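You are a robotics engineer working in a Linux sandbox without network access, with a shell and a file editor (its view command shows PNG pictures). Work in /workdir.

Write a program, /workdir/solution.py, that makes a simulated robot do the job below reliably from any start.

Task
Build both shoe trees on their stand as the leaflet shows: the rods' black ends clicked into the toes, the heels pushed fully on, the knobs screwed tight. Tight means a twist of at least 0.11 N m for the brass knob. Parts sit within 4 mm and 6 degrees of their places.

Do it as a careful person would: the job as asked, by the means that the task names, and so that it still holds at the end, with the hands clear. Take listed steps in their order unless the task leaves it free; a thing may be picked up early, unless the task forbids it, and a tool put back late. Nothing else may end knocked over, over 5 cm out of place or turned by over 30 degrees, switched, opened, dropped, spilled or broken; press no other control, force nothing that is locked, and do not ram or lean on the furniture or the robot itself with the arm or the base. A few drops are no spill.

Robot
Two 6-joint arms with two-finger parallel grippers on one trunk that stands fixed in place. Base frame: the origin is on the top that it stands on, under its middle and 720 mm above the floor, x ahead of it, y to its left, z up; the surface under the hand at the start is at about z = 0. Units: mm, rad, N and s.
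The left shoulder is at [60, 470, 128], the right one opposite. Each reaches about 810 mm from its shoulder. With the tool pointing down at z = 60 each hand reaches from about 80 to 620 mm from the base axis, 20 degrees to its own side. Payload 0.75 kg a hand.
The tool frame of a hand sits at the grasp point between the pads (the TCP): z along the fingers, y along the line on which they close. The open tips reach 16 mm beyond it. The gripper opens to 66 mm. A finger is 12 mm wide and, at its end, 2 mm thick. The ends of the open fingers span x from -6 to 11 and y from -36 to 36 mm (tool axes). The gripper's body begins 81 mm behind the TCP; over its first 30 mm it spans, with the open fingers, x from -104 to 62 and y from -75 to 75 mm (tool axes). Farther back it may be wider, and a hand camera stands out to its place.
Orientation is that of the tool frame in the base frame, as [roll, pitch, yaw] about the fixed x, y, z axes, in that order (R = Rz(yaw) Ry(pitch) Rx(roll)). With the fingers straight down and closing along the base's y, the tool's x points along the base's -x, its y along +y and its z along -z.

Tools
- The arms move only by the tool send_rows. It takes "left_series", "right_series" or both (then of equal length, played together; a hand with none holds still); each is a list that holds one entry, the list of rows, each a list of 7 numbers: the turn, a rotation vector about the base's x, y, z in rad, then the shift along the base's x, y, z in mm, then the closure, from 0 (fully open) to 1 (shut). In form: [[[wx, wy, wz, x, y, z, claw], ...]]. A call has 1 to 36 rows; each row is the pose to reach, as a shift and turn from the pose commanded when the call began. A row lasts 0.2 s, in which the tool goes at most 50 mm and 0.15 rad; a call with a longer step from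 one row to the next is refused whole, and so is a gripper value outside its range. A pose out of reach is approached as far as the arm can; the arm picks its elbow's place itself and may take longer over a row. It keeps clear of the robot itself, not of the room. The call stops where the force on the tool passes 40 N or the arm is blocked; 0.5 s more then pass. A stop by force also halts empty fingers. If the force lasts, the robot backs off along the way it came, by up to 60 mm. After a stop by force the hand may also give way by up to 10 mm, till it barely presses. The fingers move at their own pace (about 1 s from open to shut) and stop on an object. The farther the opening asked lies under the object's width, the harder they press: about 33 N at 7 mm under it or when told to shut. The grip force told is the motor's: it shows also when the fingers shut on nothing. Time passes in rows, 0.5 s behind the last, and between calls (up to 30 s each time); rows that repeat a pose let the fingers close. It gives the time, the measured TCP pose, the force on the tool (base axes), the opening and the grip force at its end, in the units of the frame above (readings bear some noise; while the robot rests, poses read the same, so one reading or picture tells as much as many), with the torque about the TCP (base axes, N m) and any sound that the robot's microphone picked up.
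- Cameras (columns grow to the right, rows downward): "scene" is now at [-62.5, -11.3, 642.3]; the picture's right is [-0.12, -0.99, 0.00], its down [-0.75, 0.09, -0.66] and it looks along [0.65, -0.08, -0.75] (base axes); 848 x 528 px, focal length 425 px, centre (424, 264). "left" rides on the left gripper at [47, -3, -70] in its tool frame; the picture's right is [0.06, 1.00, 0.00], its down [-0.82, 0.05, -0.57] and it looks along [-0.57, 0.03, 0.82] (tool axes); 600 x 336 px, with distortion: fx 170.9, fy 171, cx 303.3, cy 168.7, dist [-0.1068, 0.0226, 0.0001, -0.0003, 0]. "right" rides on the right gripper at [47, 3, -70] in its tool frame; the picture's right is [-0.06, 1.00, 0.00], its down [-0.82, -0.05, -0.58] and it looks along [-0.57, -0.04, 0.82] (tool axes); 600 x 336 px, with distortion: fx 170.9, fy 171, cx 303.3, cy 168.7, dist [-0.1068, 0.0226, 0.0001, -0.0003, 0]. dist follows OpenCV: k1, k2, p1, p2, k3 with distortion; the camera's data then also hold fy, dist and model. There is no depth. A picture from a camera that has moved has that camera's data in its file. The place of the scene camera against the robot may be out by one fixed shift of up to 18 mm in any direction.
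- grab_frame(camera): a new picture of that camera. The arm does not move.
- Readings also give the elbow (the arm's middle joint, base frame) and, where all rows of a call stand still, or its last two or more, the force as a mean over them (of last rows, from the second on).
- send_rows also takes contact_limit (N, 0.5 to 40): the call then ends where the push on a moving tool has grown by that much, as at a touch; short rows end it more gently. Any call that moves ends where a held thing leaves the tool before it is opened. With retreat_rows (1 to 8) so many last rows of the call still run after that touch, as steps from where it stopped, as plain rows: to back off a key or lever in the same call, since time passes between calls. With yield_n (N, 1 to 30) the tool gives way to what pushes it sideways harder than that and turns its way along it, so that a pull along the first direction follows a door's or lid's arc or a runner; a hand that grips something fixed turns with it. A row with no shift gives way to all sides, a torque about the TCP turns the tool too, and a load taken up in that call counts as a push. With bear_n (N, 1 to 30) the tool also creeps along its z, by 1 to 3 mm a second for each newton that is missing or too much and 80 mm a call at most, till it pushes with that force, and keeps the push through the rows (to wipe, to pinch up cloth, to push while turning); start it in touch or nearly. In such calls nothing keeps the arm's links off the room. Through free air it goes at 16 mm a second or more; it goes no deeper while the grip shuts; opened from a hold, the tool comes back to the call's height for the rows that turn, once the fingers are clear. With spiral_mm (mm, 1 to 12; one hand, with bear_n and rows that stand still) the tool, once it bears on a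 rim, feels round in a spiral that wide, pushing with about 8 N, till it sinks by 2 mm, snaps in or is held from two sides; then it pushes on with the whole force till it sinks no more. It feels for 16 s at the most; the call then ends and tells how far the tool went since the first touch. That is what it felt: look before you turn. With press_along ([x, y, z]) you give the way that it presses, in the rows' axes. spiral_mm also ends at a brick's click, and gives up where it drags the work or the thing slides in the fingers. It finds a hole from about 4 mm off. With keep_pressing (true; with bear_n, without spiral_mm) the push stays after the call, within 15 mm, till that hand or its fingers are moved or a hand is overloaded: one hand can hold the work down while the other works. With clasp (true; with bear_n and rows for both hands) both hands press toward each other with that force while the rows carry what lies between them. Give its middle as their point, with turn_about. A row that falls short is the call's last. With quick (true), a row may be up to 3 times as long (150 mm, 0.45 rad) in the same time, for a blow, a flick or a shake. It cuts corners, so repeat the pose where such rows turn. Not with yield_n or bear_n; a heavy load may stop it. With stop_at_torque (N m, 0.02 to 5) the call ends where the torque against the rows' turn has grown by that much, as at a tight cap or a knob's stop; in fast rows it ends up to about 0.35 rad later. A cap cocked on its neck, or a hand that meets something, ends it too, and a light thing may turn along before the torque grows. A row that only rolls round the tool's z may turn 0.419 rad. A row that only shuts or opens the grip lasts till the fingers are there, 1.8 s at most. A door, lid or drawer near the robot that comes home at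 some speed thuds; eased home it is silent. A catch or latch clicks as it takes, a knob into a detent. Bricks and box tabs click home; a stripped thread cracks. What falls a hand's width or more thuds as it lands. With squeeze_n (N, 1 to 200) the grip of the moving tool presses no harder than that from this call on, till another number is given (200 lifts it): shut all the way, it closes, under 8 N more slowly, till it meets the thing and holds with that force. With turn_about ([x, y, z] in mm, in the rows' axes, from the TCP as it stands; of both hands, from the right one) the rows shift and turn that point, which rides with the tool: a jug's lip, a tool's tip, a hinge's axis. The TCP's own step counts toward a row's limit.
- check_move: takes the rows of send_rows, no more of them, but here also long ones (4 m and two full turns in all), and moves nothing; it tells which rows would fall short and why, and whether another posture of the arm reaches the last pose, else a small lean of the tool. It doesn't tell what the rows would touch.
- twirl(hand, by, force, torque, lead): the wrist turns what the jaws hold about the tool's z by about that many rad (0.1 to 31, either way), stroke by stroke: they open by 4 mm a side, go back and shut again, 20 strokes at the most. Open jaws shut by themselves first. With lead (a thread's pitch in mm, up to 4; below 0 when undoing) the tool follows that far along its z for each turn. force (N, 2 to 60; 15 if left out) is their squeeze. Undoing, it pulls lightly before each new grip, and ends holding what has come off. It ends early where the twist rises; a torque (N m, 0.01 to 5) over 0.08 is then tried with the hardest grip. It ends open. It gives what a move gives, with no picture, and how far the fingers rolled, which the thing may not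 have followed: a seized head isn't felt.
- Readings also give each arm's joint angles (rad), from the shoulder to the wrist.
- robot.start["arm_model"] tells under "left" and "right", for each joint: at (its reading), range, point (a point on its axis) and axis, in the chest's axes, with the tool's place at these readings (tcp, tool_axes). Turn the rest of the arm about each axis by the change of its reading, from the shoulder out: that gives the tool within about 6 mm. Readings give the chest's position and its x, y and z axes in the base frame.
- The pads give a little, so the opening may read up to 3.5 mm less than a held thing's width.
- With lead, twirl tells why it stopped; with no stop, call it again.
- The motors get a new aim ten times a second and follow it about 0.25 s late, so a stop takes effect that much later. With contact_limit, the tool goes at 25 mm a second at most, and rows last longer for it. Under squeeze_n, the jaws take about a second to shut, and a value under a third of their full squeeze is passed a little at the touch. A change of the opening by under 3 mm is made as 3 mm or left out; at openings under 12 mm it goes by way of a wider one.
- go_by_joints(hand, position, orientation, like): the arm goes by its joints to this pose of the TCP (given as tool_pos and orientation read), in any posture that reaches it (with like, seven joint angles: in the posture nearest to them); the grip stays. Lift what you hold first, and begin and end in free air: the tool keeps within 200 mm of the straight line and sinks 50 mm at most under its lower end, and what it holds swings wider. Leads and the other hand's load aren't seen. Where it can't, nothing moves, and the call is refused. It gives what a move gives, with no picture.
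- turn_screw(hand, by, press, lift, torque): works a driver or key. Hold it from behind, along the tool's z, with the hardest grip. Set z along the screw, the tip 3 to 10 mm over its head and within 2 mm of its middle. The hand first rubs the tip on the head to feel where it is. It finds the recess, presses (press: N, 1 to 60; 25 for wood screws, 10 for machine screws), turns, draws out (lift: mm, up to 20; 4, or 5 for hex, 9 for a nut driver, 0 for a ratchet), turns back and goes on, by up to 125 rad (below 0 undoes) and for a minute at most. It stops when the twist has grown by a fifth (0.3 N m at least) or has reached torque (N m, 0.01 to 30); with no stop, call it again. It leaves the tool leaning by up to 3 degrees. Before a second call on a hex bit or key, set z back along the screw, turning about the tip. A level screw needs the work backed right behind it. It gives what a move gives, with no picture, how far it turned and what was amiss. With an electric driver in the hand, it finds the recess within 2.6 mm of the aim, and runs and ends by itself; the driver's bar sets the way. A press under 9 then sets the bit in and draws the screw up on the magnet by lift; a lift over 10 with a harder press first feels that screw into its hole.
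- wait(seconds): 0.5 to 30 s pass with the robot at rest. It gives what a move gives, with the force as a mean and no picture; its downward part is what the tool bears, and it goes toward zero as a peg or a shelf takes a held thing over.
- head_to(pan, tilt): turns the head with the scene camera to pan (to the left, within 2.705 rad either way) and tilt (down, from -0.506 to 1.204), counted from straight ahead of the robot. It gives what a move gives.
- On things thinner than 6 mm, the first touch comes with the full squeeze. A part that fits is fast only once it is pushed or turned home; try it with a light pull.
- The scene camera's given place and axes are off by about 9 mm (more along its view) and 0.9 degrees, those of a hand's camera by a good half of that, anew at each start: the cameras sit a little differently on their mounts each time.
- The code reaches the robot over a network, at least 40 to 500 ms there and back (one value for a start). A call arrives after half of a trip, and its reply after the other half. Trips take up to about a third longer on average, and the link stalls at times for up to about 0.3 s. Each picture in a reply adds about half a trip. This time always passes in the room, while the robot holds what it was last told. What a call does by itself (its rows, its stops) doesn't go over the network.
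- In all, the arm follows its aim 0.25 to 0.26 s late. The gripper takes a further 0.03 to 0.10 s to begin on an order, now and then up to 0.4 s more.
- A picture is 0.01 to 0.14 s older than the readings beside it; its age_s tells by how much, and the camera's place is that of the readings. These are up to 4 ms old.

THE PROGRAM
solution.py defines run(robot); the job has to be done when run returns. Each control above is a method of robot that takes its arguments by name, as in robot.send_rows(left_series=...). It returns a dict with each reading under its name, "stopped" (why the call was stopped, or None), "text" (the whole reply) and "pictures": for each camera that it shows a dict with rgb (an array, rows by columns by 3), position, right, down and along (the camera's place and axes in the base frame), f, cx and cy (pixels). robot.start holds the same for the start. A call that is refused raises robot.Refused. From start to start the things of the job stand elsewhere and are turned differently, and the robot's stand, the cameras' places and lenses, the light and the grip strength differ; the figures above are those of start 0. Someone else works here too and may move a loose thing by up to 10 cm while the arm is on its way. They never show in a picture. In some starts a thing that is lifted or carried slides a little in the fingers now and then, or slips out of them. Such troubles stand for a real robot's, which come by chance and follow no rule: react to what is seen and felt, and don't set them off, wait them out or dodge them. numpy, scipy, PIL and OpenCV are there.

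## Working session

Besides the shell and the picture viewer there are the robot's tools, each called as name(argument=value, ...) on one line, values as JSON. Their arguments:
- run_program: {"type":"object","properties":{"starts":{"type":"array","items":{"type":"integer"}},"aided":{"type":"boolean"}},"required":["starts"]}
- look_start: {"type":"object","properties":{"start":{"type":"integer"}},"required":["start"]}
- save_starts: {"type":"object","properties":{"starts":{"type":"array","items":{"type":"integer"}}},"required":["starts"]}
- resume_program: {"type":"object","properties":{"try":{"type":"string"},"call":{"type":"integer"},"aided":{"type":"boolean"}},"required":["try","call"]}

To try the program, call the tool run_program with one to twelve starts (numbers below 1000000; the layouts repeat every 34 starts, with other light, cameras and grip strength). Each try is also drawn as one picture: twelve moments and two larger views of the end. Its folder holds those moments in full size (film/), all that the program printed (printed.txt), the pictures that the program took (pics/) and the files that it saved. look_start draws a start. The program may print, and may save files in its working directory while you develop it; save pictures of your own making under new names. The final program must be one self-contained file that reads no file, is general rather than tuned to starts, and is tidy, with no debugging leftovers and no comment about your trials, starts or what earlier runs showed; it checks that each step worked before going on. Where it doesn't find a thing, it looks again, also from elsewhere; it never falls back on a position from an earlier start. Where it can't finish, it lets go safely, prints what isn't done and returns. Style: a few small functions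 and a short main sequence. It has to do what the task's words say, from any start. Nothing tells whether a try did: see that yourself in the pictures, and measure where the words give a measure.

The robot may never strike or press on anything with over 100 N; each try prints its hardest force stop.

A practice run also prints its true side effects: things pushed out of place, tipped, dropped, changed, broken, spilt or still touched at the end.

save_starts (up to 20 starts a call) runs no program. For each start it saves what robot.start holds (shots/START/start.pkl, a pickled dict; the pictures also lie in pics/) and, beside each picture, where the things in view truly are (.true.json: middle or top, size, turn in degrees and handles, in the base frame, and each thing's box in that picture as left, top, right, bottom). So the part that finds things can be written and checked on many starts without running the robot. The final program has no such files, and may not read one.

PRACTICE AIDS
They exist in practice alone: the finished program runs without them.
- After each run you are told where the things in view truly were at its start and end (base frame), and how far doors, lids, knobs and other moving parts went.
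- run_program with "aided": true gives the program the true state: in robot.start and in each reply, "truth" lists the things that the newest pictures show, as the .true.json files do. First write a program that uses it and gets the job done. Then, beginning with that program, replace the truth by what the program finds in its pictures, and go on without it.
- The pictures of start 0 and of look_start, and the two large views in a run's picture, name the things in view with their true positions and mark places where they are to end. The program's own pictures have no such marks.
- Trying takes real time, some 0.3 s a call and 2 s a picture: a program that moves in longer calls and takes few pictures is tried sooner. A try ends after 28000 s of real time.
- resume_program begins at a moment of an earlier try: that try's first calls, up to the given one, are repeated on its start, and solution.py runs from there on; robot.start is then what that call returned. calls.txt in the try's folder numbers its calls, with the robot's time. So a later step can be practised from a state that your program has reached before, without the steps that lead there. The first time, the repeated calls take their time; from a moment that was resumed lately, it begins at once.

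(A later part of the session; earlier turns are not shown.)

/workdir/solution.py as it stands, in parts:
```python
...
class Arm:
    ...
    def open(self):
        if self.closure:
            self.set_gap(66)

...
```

```bash
cd /workdir; uptime; nproc; ps aux --sort=-%cpu | head -8 | cut -c1-200; for d in runs/030_start* runs/033_start*; do echo $d $(tail -1 $d/calls.txt | cut -c1-60) $(ls $d/pics | wc -l); done; ls -la --time-style=full-iso runs/033_start5101 runs/033_start5119 | head -40; ls -l --time-style=full-iso runs/033_start5101/pics | awk '{print $7,$9}' | sed -n '2p;50p;100p;150p;200p;250p;300p;$p'
```

```text
 05:40:38 up 21:49,  0 users,  load average: 0.75, 0.27, 0.15
2
USER       PID %CPU %MEM    VSZ   RSS TTY      STAT START   TIME COMMAND
agent    13017 50.0  0.1   7112  4236 ?        R    05:40   0:00 ps aux --sort=-%cpu
root     10236  1.7  0.0      0     0 ?        I    00:11   5:39 [kdamond.0]
root         1  1.5  0.3  69256 14604 ?        S<Ll Dec25  20:36 /process_api --firecracker-init --addr 0.0.0.0:2024 --max-ws-buffer-size 32768 --block-local-connections --log-vsock-port 5002 --contro
root     12880  0.0  0.0      0     0 ?        I    05:32   0:00 [kworker/1:0-cgroup_pidlist_destroy]
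root        15  0.0  0.0      0     0 ?        I    Dec25   0:37 [rcu_preempt]
root     12558  0.0  0.0      0     0 ?        I    04:00   0:02 [kworker/1:1-mm_percpu_wq]
runs/030_start4081 922 1702.5 s send_rows 226
runs/030_start4083 1206 2546.0 s send_rows 344
runs/030_start4084 1154 2398.1 s send_rows 322
runs/030_start4085 1139 2403.9 s send_rows 312
runs/030_start4086 1151 2501.9 s send_rows 322
runs/030_start4087 1147 2378.6 s send_rows 314
runs/030_start4089 1159 2803.9 s send_rows 330
runs/030_start4090 1146 2412.3 s send_rows 322
runs/030_start4092 1159 2545.5 s send_rows 326
runs/030_start4098 1127 2461.0 s send_rows 314
runs/030_start4099 826 1548.2 s send_rows 234
runs/030_start4107 1170 3007.4 s send_rows 378
runs/033_start5101 1159 2677.1 s send_rows 334
runs/033_start5119 1178 2473.2 s send_rows 344
runs/033_start5101:
total 1668
drwxr-xr-x   4 agent agent    4096 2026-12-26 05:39:51.753183612 +0000 .
drwxr-xr-x 126 agent agent    4096 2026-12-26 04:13:06.129234217 +0000 ..
-rw-r--r--   1 agent agent   25655 1970-01-01 00:00:00.000000000 +0000 calls.txt
drwxr-xr-x   2 agent agent    4096 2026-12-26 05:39:51.089183618 +0000 film
-rw-r--r--   1 agent agent 1568536 1970-01-01 00:00:00.000000000 +0000 film.png
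drwxr-xr-x   2 agent agent   12288 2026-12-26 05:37:52.082746679 +0000 pics
-rw-r--r--   1 agent agent      27 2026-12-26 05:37:52.421184772 +0000 printed.txt
-rw-r--r--   1 agent agent   81837 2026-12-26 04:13:06.137234217 +0000 solution.py

runs/033_start5119:
total 1636
drwxr-xr-x   4 agent agent    4096 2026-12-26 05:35:05.077186399 +0000 .
drwxr-xr-x 126 agent agent    4096 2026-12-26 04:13:06.129234217 +0000 ..
-rw-r--r--   1 agent agent   26037 1970-01-01 00:00:00.000000000 +0000 calls.txt
drwxr-xr-x   2 agent agent    4096 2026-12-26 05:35:03.565186414 +0000 film
-rw-r--r--   1 agent agent 1530912 1970-01-01 00:00:00.000000000 +0000 film.png
drwxr-xr-x   2 agent agent   16384 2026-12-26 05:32:45.119966657 +0000 pics
-rw-r--r--   1 agent agent      27 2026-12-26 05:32:45.473187756 +0000 printed.txt
-rw-r--r--   1 agent agent   81837 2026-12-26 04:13:06.112636678 +0000 solution.py
00:00:00.000000000 000_left.json
00:00:00.000000000 086_right.json
00:00:00.000000000 1202_right.json
00:00:00.000000000 225_scene.json
00:00:00.000000000 425_scene.json
00:00:00.000000000 598_right.json
00:00:00.000000000 887_right.json
00:00:00.000000000 990_right.png
```

View /workdir/runs/033_start5101/film.png

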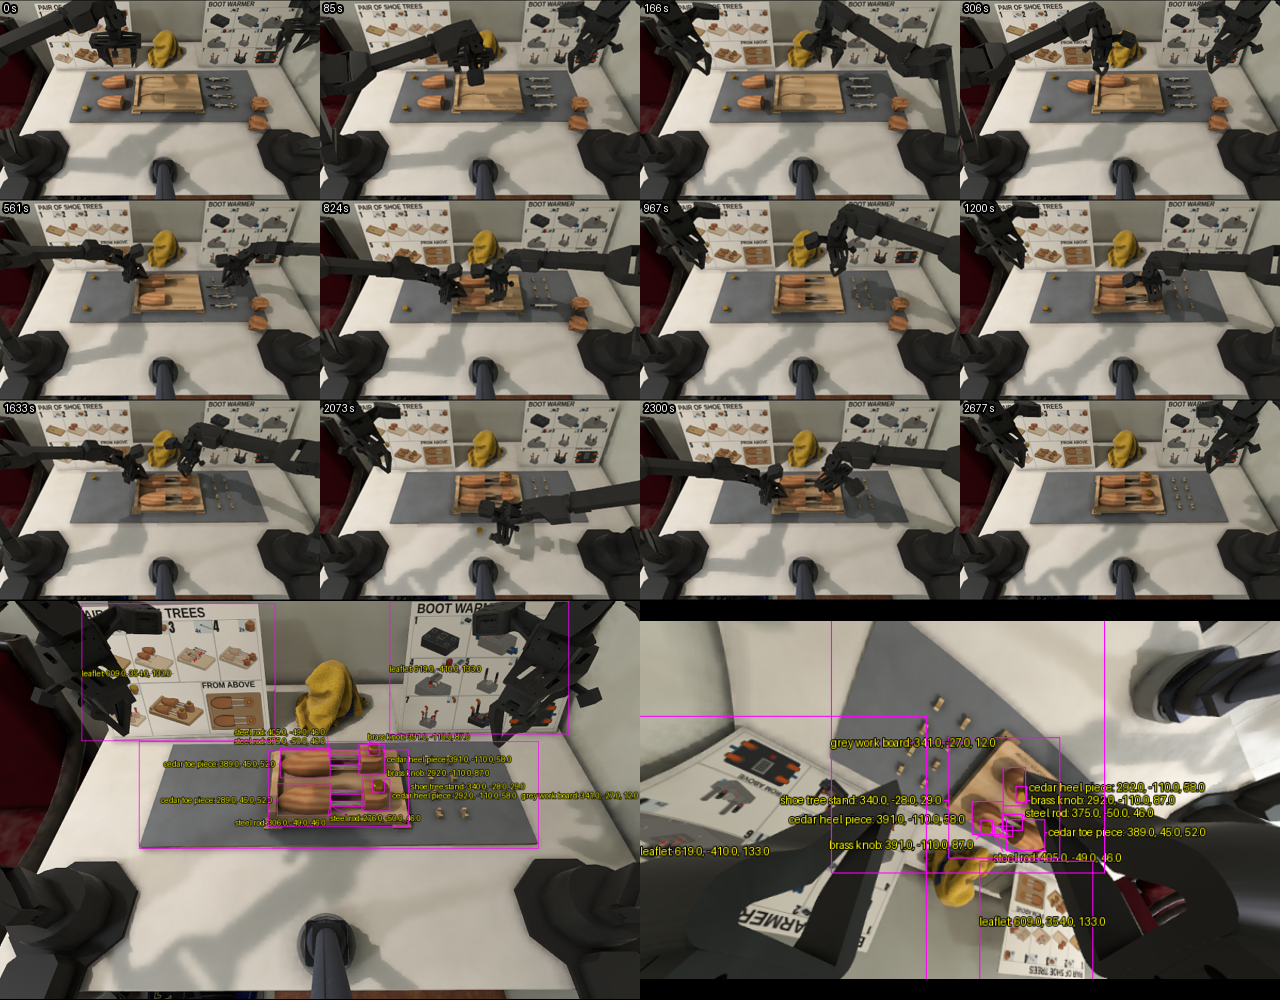

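```bash
cd /workdir/runs; python - <<'E'
import glob,os,time,collections
R=collections.defaultdict(list)
for d in sorted(glob.glob('0[23]*_start*')):
    try: R[d[:3]].append((os.path.getmtime(d+'/solution.py'),os.path.getmtime(d+'/printed.txt'),os.path.getmtime(d+'/film'),len(open(d+'/calls.txt').readlines())))
    except Exception as e: pass
for k,v in R.items():
    t0=min(x[0] for x in v); print(k,len(v),time.strftime('%H:%M',time.gmtime(t0)),'ends',sorted(round((x[2]-t0)/60) for x in v),'calls',max(x[3] for x in v))
E
```

```text
020 8 14:37 ends [40, 41, 62, 62, 64, 67, 72, 75] calls 1108
021 1 16:10 ends [50] calls 787
022 1 17:07 ends [9] calls 847
023 2 17:17 ends [16, 17] calls 257
024 12 17:38 ends [54, 59, 61, 63, 65, 66, 66, 70, 70, 79, 79, 82] calls 1316
025 6 19:14 ends [43, 47, 51, 52, 53, 58] calls 974
026 12 20:21 ends [45, 79, 79, 79, 79, 83, 84, 85, 85, 86, 86, 87] calls 1296
027 10 21:59 ends [6, 6, 6, 6, 6, 6, 6, 6, 7, 8] calls 156
028 12 22:08 ends [73, 74, 78, 79, 79, 81, 85, 86, 95, 96, 101, 123] calls 1494
029 6 00:24 ends [17, 18, 22, 28, 32, 69] calls 1012
030 12 01:37 ends [58, 61, 80, 81, 85, 85, 86, 86, 87, 89, 92, 105] calls 1206
031 2 03:29 ends [5, 11] calls 204
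032 2 03:56 ends [11, 13] calls 269
033 2 04:13 ends [82, 87] calls 1178
```

run_program(starts=[5104,5108,5112,5116,5123,5127,5130,5133])

```text
start 5104: the program ran to its end; ended at 2444 s after 1184 calls; force stops 0; side effects: none; picture: runs/034_start5104/film.png
truly, at the start (base frame, mm): cedar toe piece middle [288.0, 232.0, 35.0], turned -5.0 degrees; cedar heel piece middle [224.0, -340.0, 35.0], turned 178.0 degrees; cedar toe piece middle [402.0, 232.0, 35.0], turned 5.0 degrees; cedar heel piece middle [361.0, -419.0, 35.0], turned 121.0 degrees; steel rod middle [271.0, -267.0, 23.0], turned 0.0 degrees; steel rod middle [321.0, -267.0, 23.0], turned 0.0 degrees; brass knob middle [256.0, 373.0, 20.0], turned -116.0 degrees; steel rod middle [371.0, -267.0, 23.0], turned 0.0 degrees; steel rod middle [421.0, -267.0, 23.0], turned 0.0 degrees; brass knob middle [424.0, 409.0, 11.0], turned 89.0 degrees; shoe tree stand middle [345.0, -25.0, 29.0], turned -90.0 degrees; grey work board middle [345.0, -25.0, 12.0], turned -90.0 degrees; leaflet middle [618.0, 354.0, 133.0], turned -89.0 degrees; yellow football shirt middle [627.0, -15.0, 35.0], its own corners (two of the hem, then the upper outer ends) [[546.0, -11.0, 2.0], [622.0, 8.0, 1.0], [643.0, -113.0, 1.0], [566.0, 58.0, 3.0]], the middle of its top edge [719.0, -68.0, 2.0], 17% lying open
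truly, at the end (base frame, mm): cedar toe piece middle [289.0, 47.0, 52.0], turned 1.0 degrees; cedar heel piece middle [390.0, -108.0, 58.0], turned -90.0 degrees; cedar toe piece middle [388.0, 47.0, 52.0], turned 1.0 degrees; cedar heel piece middle [291.0, -108.0, 58.0], turned -90.0 degrees; steel rod middle [275.0, -48.0, 46.0], turned 1.0 degrees; steel rod middle [305.0, -47.0, 46.0], turned 1.0 degrees; brass knob middle [390.0, -108.0, 87.0], turned 96.0 degrees; steel rod middle [374.0, -48.0, 46.0], turned 1.0 degrees; steel rod middle [404.0, -47.0, 46.0], turned 1.0 degrees; brass knob middle [291.0, -108.0, 87.0], turned -51.0 degrees; shoe tree stand middle [339.0, -26.0, 29.0], turned -90.0 degrees; grey work board middle [339.0, -26.0, 12.0], turned -90.0 degrees; leaflet middle [618.0, 354.0, 133.0], turned -89.0 degrees; leaflet middle [619.0, -410.0, 133.0], turned -90.0 degrees
Both shoe trees are built.

start 5108: the program ran to its end; ended at 2849 s after 1287 calls; force stops 0; side effects: none; picture: runs/034_start5108/film.png
truly, at the start (base frame, mm): cedar toe piece middle [288.0, 232.0, 35.0], turned -5.0 degrees; cedar heel piece middle [207.0, -300.0, 35.0], turned 92.0 degrees; cedar toe piece middle [402.0, 232.0, 35.0], turned 5.0 degrees; cedar heel piece middle [315.0, -483.0, 26.0], turned 16.0 degrees; steel rod middle [271.0, -267.0, 23.0], turned 0.0 degrees; steel rod middle [321.0, -267.0, 23.0], turned 0.0 degrees; brass knob middle [210.0, 362.0, 20.0], turned 179.0 degrees; steel rod middle [371.0, -267.0, 23.0], turned 0.0 degrees; steel rod middle [421.0, -267.0, 23.0], turned 0.0 degrees; brass knob middle [377.0, 407.0, 11.0], turned -108.0 degrees; shoe tree stand middle [345.0, -25.0, 29.0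], turned -90.0 degrees; grey work board middle [345.0, -25.0, 12.0], turned -90.0 degrees; leaflet middle [620.0, 360.0, 133.0], turned -90.0 degrees; yellow football shirt middle [627.0, -15.0, 35.0], its own corners (two of the hem, then the upper outer ends) [[546.0, -11.0, 2.0], [622.0, 8.0, 1.0], [643.0, -113.0, 1.0], [566.0, 58.0, 3.0]], the middle of its top edge [719.0, -68.0, 2.0], 17% lying open; leaflet middle [619.0, -410.0, 133.0], turned -90.0 degrees
truly, at the end (base frame, mm): cedar toe piece middle [287.0, 45.0, 52.0], turned 1.0 degrees; cedar heel piece middle [389.0, -109.0, 58.0], turned -89.0 degrees; cedar toe piece middle [387.0, 45.0, 52.0], turned 1.0 degrees; cedar heel piece middle [289.0, -110.0, 58.0], turned -89.0 degrees; steel rod middle [273.0, -50.0, 46.0], turned 1.0 degrees; steel rod middle [303.0, -49.0, 46.0], turned 1.0 degrees; brass knob middle [389.0, -109.0, 87.0], turned 25.0 degrees; steel rod middle [403.0, -49.0, 46.0], turned 1.0 degrees; steel rod middle [373.0, -49.0, 46.0], turned 1.0 degrees; brass knob middle [289.0, -110.0, 87.0], turned 115.0 degrees; shoe tree stand middle [337.0, -28.0, 29.0], turned -90.0 degrees; grey work board middle [338.0, -27.0, 12.0], turned -90.0 degrees; leaflet middle [620.0, 360.0, 133.0], turned -90.0 degrees; leaflet middle [619.0, -410.0, 133.0], turned -90.0 degrees
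Both shoe trees are built.

start 5112: the program ran to its end; ended at 2393 s after 1142 calls; force stops 1, the hardest at 40 N; side effects: none; picture: runs/034_start5112/film.png
truly, at the start (base frame, mm): cedar toe piece middle [288.0, 232.0, 35.0], turned -5.0 degrees; cedar heel piece middle [282.0, -466.0, 31.0], turned -2.0 degrees; cedar toe piece middle [402.0, 232.0, 35.0], turned 5.0 degrees; cedar heel piece middle [174.0, -294.0, 30.0], turned -150.0 degrees; steel rod middle [271.0, -267.0, 23.0], turned 0.0 degrees; steel rod middle [321.0, -267.0, 23.0], turned 0.0 degrees; brass knob middle [356.0, 350.0, 20.0], turned -134.0 degrees; steel rod middle [371.0, -267.0, 23.0], turned 0.0 degrees; steel rod middle [421.0, -267.0, 23.0], turned 0.0 degrees; brass knob middle [218.0, 369.0, 20.0], turned -3.0 degrees; shoe tree stand middle [345.0, -25.0, 29.0], turned -90.0 degrees; grey work board middle [345.0, -25.0, 12.0], turned -90.0 degrees; yellow football shirt middle [627.0, -15.0, 35.0], its own corners (two of the hem, then the upper outer ends) [[546.0, -11.0, 2.0], [622.0, 8.0, 1.0], [643.0, -113.0, 1.0], [566.0, 58.0, 3.0]], the middle of its top edge [719.0, -68.0, 2.0], 17% lying open; leaflet middle [612.0, 345.0, 133.0], turned -89.0 degrees; leaflet middle [619.0, -410.0, 133.0], turned -90.0 degrees
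truly, at the end (base frame, mm): cedar toe piece middle [287.0, 48.0, 52.0], turned 1.0 degrees; cedar heel piece middle [290.0, -107.0, 58.0], turned -89.0 degrees; cedar toe piece middle [387.0, 48.0, 52.0], turned 1.0 degrees; cedar heel piece middle [389.0, -107.0, 58.0], turned -90.0 degrees; steel rod middle [274.0, -47.0, 46.0], turned 1.0 degrees; steel rod middle [304.0, -47.0, 46.0], turned 1.0 degrees; brass knob middle [290.0, -107.0, 87.0], turned 81.0 degrees; steel rod middle [374.0, -47.0, 46.0], turned 1.0 degrees; steel rod middle [404.0, -47.0, 46.0], turned 1.0 degrees; brass knob middle [389.0, -107.0, 87.0], turned -151.0 degrees; shoe tree stand middle [338.0, -26.0, 29.0], turned -90.0 degrees; grey work board middle [339.0, -25.0, 12.0], turned -90.0 degrees; leaflet middle [612.0, 345.0, 133.0], turned -89.0 degrees; leaflet middle [619.0, -410.0, 133.0], turned -90.0 degrees
Both shoe trees are built.

start 5116: the program ran to its end; ended at 2700 s after 1188 calls; force stops 0; side effects: none; picture: runs/034_start5116/film.png
truly, at the start (base frame, mm): cedar toe piece middle [288.0, 232.0, 35.0], turned -5.0 degrees; cedar heel piece middle [181.0, -321.0, 31.0], turned 141.0 degrees; cedar toe piece middle [402.0, 232.0, 35.0], turned 5.0 degrees; cedar heel piece middle [374.0, -465.0, 31.0], turned -14.0 degrees; steel rod middle [271.0, -267.0, 23.0], turned 0.0 degrees; steel rod middle [321.0, -267.0, 23.0], turned 0.0 degrees; brass knob middle [317.0, 409.0, 11.0], turned -39.0 degrees; steel rod middle [371.0, -267.0, 23.0], turned 0.0 degrees; steel rod middle [421.0, -267.0, 23.0], turned 0.0 degrees; brass knob middle [264.0, 453.0, 11.0], turned 19.0 degrees; shoe tree stand middle [345.0, -25.0, 29.0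], turned -90.0 degrees; grey work board middle [345.0, -25.0, 12.0], turned -90.0 degrees; leaflet middle [615.0, 323.0, 133.0], turned -91.0 degrees; yellow football shirt middle [627.0, -15.0, 35.0], its own corners (two of the hem, then the upper outer ends) [[546.0, -11.0, 2.0], [622.0, 8.0, 1.0], [643.0, -113.0, 1.0], [566.0, 58.0, 3.0]], the middle of its top edge [719.0, -68.0, 2.0], 17% lying open
truly, at the end (base frame, mm): cedar toe piece middle [292.0, 44.0, 52.0], turned 1.0 degrees; cedar heel piece middle [393.0, -111.0, 58.0], turned -90.0 degrees; cedar toe piece middle [391.0, 44.0, 52.0], turned 1.0 degrees; cedar heel piece middle [294.0, -111.0, 58.0], turned -89.0 degrees; steel rod middle [278.0, -51.0, 46.0], turned 1.0 degrees; steel rod middle [308.0, -51.0, 46.0], turned 1.0 degrees; brass knob middle [393.0, -111.0, 87.0], turned 166.0 degrees; steel rod middle [378.0, -51.0, 46.0], turned 1.0 degrees; steel rod middle [408.0, -51.0, 46.0], turned 1.0 degrees; brass knob middle [294.0, -111.0, 87.0], turned -150.0 degrees; shoe tree stand middle [342.0, -30.0, 29.0], turned -90.0 degrees; grey work board middle [343.0, -29.0, 12.0], turned -90.0 degrees; leaflet middle [615.0, 323.0, 133.0], turned -91.0 degrees; leaflet middle [619.0, -410.0, 133.0], turned -90.0 degrees
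Both shoe trees are built.

start 5123: the program ran to its end; ended at 2640 s after 1221 calls; force stops 0; side effects: none; picture: runs/034_start5123/film.png
truly, at the start (base frame, mm): cedar toe piece middle [288.0, 282.0, 35.0], turned -5.0 degrees; cedar heel piece middle [181.0, -243.0, 31.0], turned 118.0 degrees; cedar toe piece middle [402.0, 282.0, 35.0], turned 5.0 degrees; cedar heel piece middle [267.0, -423.0, 30.0], turned -71.0 degrees; steel rod middle [271.0, -217.0, 23.0], turned 0.0 degrees; steel rod middle [321.0, -217.0, 23.0], turned 0.0 degrees; brass knob middle [187.0, 337.0, 11.0], turned 156.0 degrees; steel rod middle [371.0, -217.0, 23.0], turned 0.0 degrees; steel rod middle [421.0, -217.0, 23.0], turned 0.0 degrees; brass knob middle [299.0, 457.0, 11.0], turned 69.0 degrees; shoe tree stand middle [345.0, 25.0, 29.0], turned -90.0 degrees; grey work board middle [345.0, 25.0, 12.0], turned -90.0 degrees; leaflet middle [618.0, 409.0, 133.0], turned -89.0 degrees; yellow football shirt middle [627.0, 35.0, 35.0], its own corners (two of the hem, then the upper outer ends) [[546.0, 39.0, 2.0], [622.0, 58.0, 1.0], [643.0, -63.0, 1.0], [566.0, 108.0, 3.0]], the middle of its top edge [719.0, -18.0, 2.0], 17% lying open
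truly, at the end (base frame, mm): cedar toe piece middle [290.0, 95.0, 52.0], turned 1.0 degrees; cedar heel piece middle [390.0, -60.0, 58.0], turned -90.0 degrees; cedar toe piece middle [390.0, 95.0, 52.0], turned 0.0 degrees; cedar heel piece middle [291.0, -60.0, 58.0], turned -90.0 degrees; steel rod middle [276.0, 0.0, 46.0], turned 1.0 degrees; steel rod middle [306.0, 0.0, 46.0], turned 1.0 degrees; brass knob middle [390.0, -60.0, 87.0], turned 13.0 degrees; steel rod middle [375.0, 1.0, 46.0], turned 0.0 degrees; steel rod middle [405.0, 0.0, 46.0], turned 0.0 degrees; brass knob middle [291.0, -60.0, 87.0], turned -68.0 degrees; shoe tree stand middle [340.0, 22.0, 29.0], turned -90.0 degrees; grey work board middle [341.0, 22.0, 12.0], turned -90.0 degrees; leaflet middle [619.0, -360.0, 133.0], turned -90.0 degrees; leaflet middle [618.0, 409.0, 133.0], turned -89.0 degrees
Both shoe trees are built.

start 5127: the program ran to its end; ended at 2547 s after 1130 calls; force stops 0; side effects: none; picture: runs/034_start5127/film.png
truly, at the start (base frame, mm): cedar toe piece middle [288.0, 232.0, 35.0], turned -5.0 degrees; cedar heel piece middle [275.0, -430.0, 35.0], turned -84.0 degrees; cedar toe piece middle [402.0, 232.0, 35.0], turned 5.0 degrees; cedar heel piece middle [173.0, -311.0, 30.0], turned -126.0 degrees; steel rod middle [271.0, -267.0, 23.0], turned 0.0 degrees; steel rod middle [321.0, -267.0, 23.0], turned 0.0 degrees; brass knob middle [484.0, 357.0, 20.0], turned -138.0 degrees; steel rod middle [371.0, -267.0, 23.0], turned 0.0 degrees; steel rod middle [421.0, -267.0, 23.0], turned 0.0 degrees; brass knob middle [502.0, 90.0, 11.0], turned 161.0 degrees; shoe tree stand middle [345.0, -25.0, 29.0], turned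 -90.0 degrees; grey work board middle [345.0, -25.0, 12.0], turned -90.0 degrees; yellow football shirt middle [627.0, -15.0, 35.0], its own corners (two of the hem, then the upper outer ends) [[546.0, -11.0, 2.0], [622.0, 8.0, 1.0], [643.0, -113.0, 1.0], [566.0, 58.0, 3.0]], the middle of its top edge [719.0, -68.0, 2.0], 17% lying open; leaflet middle [619.0, 360.0, 133.0], turned -90.0 degrees; leaflet middle [619.0, -410.0, 133.0], turned -90.0 degrees
truly, at the end (base frame, mm): cedar toe piece middle [289.0, 45.0, 52.0], turned 1.0 degrees; cedar heel piece middle [291.0, -109.0, 58.0], turned -89.0 degrees; cedar toe piece middle [389.0, 46.0, 52.0], turned 1.0 degrees; cedar heel piece middle [392.0, -109.0, 58.0], turned -89.0 degrees; steel rod middle [275.0, -49.0, 46.0], turned 1.0 degrees; steel rod middle [305.0, -49.0, 46.0], turned 1.0 degrees; brass knob middle [291.0, -109.0, 87.0], turned 75.0 degrees; steel rod middle [376.0, -49.0, 46.0], turned 1.0 degrees; steel rod middle [406.0, -49.0, 46.0], turned 1.0 degrees; brass knob middle [392.0, -109.0, 87.0], turned 73.0 degrees; shoe tree stand middle [339.0, -28.0, 29.0], turned -90.0 degrees; grey work board middle [340.0, -27.0, 12.0], turned -90.0 degrees; leaflet middle [619.0, 360.0, 133.0], turned -90.0 degrees; leaflet middle [619.0, -410.0, 133.0], turned -90.0 degrees
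Both shoe trees are built.

start 5130: the program ran to its end; ended at 3074 s after 1284 calls; force stops 0; side effects: none; picture: runs/034_start5130/film.png
truly, at the start (base frame, mm): cedar toe piece middle [288.0, 232.0, 35.0], turned -5.0 degrees; cedar heel piece middle [366.0, -498.0, 26.0], turned 55.0 degrees; cedar toe piece middle [402.0, 232.0, 35.0], turned 5.0 degrees; cedar heel piece middle [215.0, -381.0, 35.0], turned 150.0 degrees; steel rod middle [271.0, -267.0, 23.0], turned 0.0 degrees; steel rod middle [321.0, -267.0, 23.0], turned 0.0 degrees; brass knob middle [410.0, 356.0, 20.0], turned -87.0 degrees; steel rod middle [371.0, -267.0, 23.0], turned 0.0 degrees; steel rod middle [421.0, -267.0, 23.0], turned 0.0 degrees; brass knob middle [221.0, 407.0, 11.0], turned 24.0 degrees; shoe tree stand middle [345.0, -25.0, 29.0], turned -90.0 degrees; grey work board middle [345.0, -25.0, 12.0], turned -90.0 degrees; yellow football shirt middle [627.0, -15.0, 35.0], its own corners (two of the hem, then the upper outer ends) [[546.0, -10.0, 2.0], [622.0, 8.0, 1.0], [643.0, -113.0, 1.0], [566.0, 58.0, 3.0]], the middle of its top edge [719.0, -68.0, 2.0], 17% lying open; leaflet middle [620.0, 338.0, 133.0], turned -89.0 degrees
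truly, at the end (base frame, mm): cedar toe piece middle [388.0, 49.0, 52.0], turned 1.0 degrees; cedar heel piece middle [290.0, -105.0, 58.0], turned -89.0 degrees; cedar toe piece middle [288.0, 49.0, 52.0], turned 1.0 degrees; cedar heel piece middle [390.0, -105.0, 58.0], turned -90.0 degrees; steel rod middle [274.0, -46.0, 46.0], turned 1.0 degrees; steel rod middle [304.0, -45.0, 46.0], turned 1.0 degrees; brass knob middle [290.0, -105.0, 87.0], turned 138.0 degrees; steel rod middle [374.0, -45.0, 46.0], turned 1.0 degrees; steel rod middle [404.0, -45.0, 46.0], turned 1.0 degrees; brass knob middle [390.0, -105.0, 87.0], turned -130.0 degrees; shoe tree stand middle [338.0, -24.0, 29.0], turned -90.0 degrees; grey work board middle [339.0, -24.0, 12.0], turned -90.0 degrees; leaflet middle [620.0, 338.0, 133.0], turned -89.0 degrees; leaflet middle [619.0, -410.0, 133.0], turned -90.0 degrees
Both shoe trees are built.

start 5133: the program ran to its end; ended at 3138 s after 1250 calls; force stops 2, the hardest at 40 N; side effects: none; picture: runs/034_start5133/film.png
truly, at the start (base frame, mm): cedar toe piece middle [288.0, 232.0, 35.0], turned -5.0 degrees; cedar heel piece middle [231.0, -487.0, 26.0], turned 146.0 degrees; cedar toe piece middle [402.0, 232.0, 35.0], turned 5.0 degrees; cedar heel piece middle [379.0, -474.0, 31.0], turned 71.0 degrees; steel rod middle [271.0, -267.0, 23.0], turned 0.0 degrees; steel rod middle [321.0, -267.0, 23.0], turned 0.0 degrees; brass knob middle [217.0, 358.0, 20.0], turned 56.0 degrees; steel rod middle [371.0, -267.0, 23.0], turned 0.0 degrees; steel rod middle [421.0, -267.0, 23.0], turned 0.0 degrees; brass knob middle [454.0, 406.0, 11.0], turned 159.0 degrees; shoe tree stand middle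 [345.0, -25.0, 29.0], turned -90.0 degrees; grey work board middle [345.0, -25.0, 12.0], turned -90.0 degrees; leaflet middle [619.0, 360.0, 133.0], turned -90.0 degrees; yellow football shirt middle [627.0, -15.0, 35.0], its own corners (two of the hem, then the upper outer ends) [[546.0, -11.0, 2.0], [622.0, 8.0, 1.0], [643.0, -113.0, 1.0], [566.0, 58.0, 3.0]], the middle of its top edge [719.0, -68.0, 2.0], 17% lying open
truly, at the end (base frame, mm): cedar toe piece middle [287.0, 45.0, 52.0], turned 1.0 degrees; cedar heel piece middle [290.0, -110.0, 58.0], turned -90.0 degrees; cedar toe piece middle [388.0, 45.0, 52.0], turned 1.0 degrees; cedar heel piece middle [390.0, -110.0, 58.0], turned -90.0 degrees; steel rod middle [274.0, -50.0, 46.0], turned 1.0 degrees; steel rod middle [304.0, -50.0, 46.0], turned 1.0 degrees; brass knob middle [390.0, -110.0, 87.0], turned -105.0 degrees; steel rod middle [374.0, -50.0, 46.0], turned 1.0 degrees; steel rod middle [404.0, -49.0, 46.0], turned 1.0 degrees; brass knob middle [290.0, -110.0, 87.0], turned 26.0 degrees; shoe tree stand middle [338.0, -28.0, 29.0], turned -90.0 degrees; grey work board middle [339.0, -28.0, 12.0], turned -90.0 degrees; leaflet middle [619.0, 360.0, 133.0], turned -90.0 degrees; leaflet middle [619.0, -410.0, 133.0], turned -90.0 degrees
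Both shoe trees are built.
```

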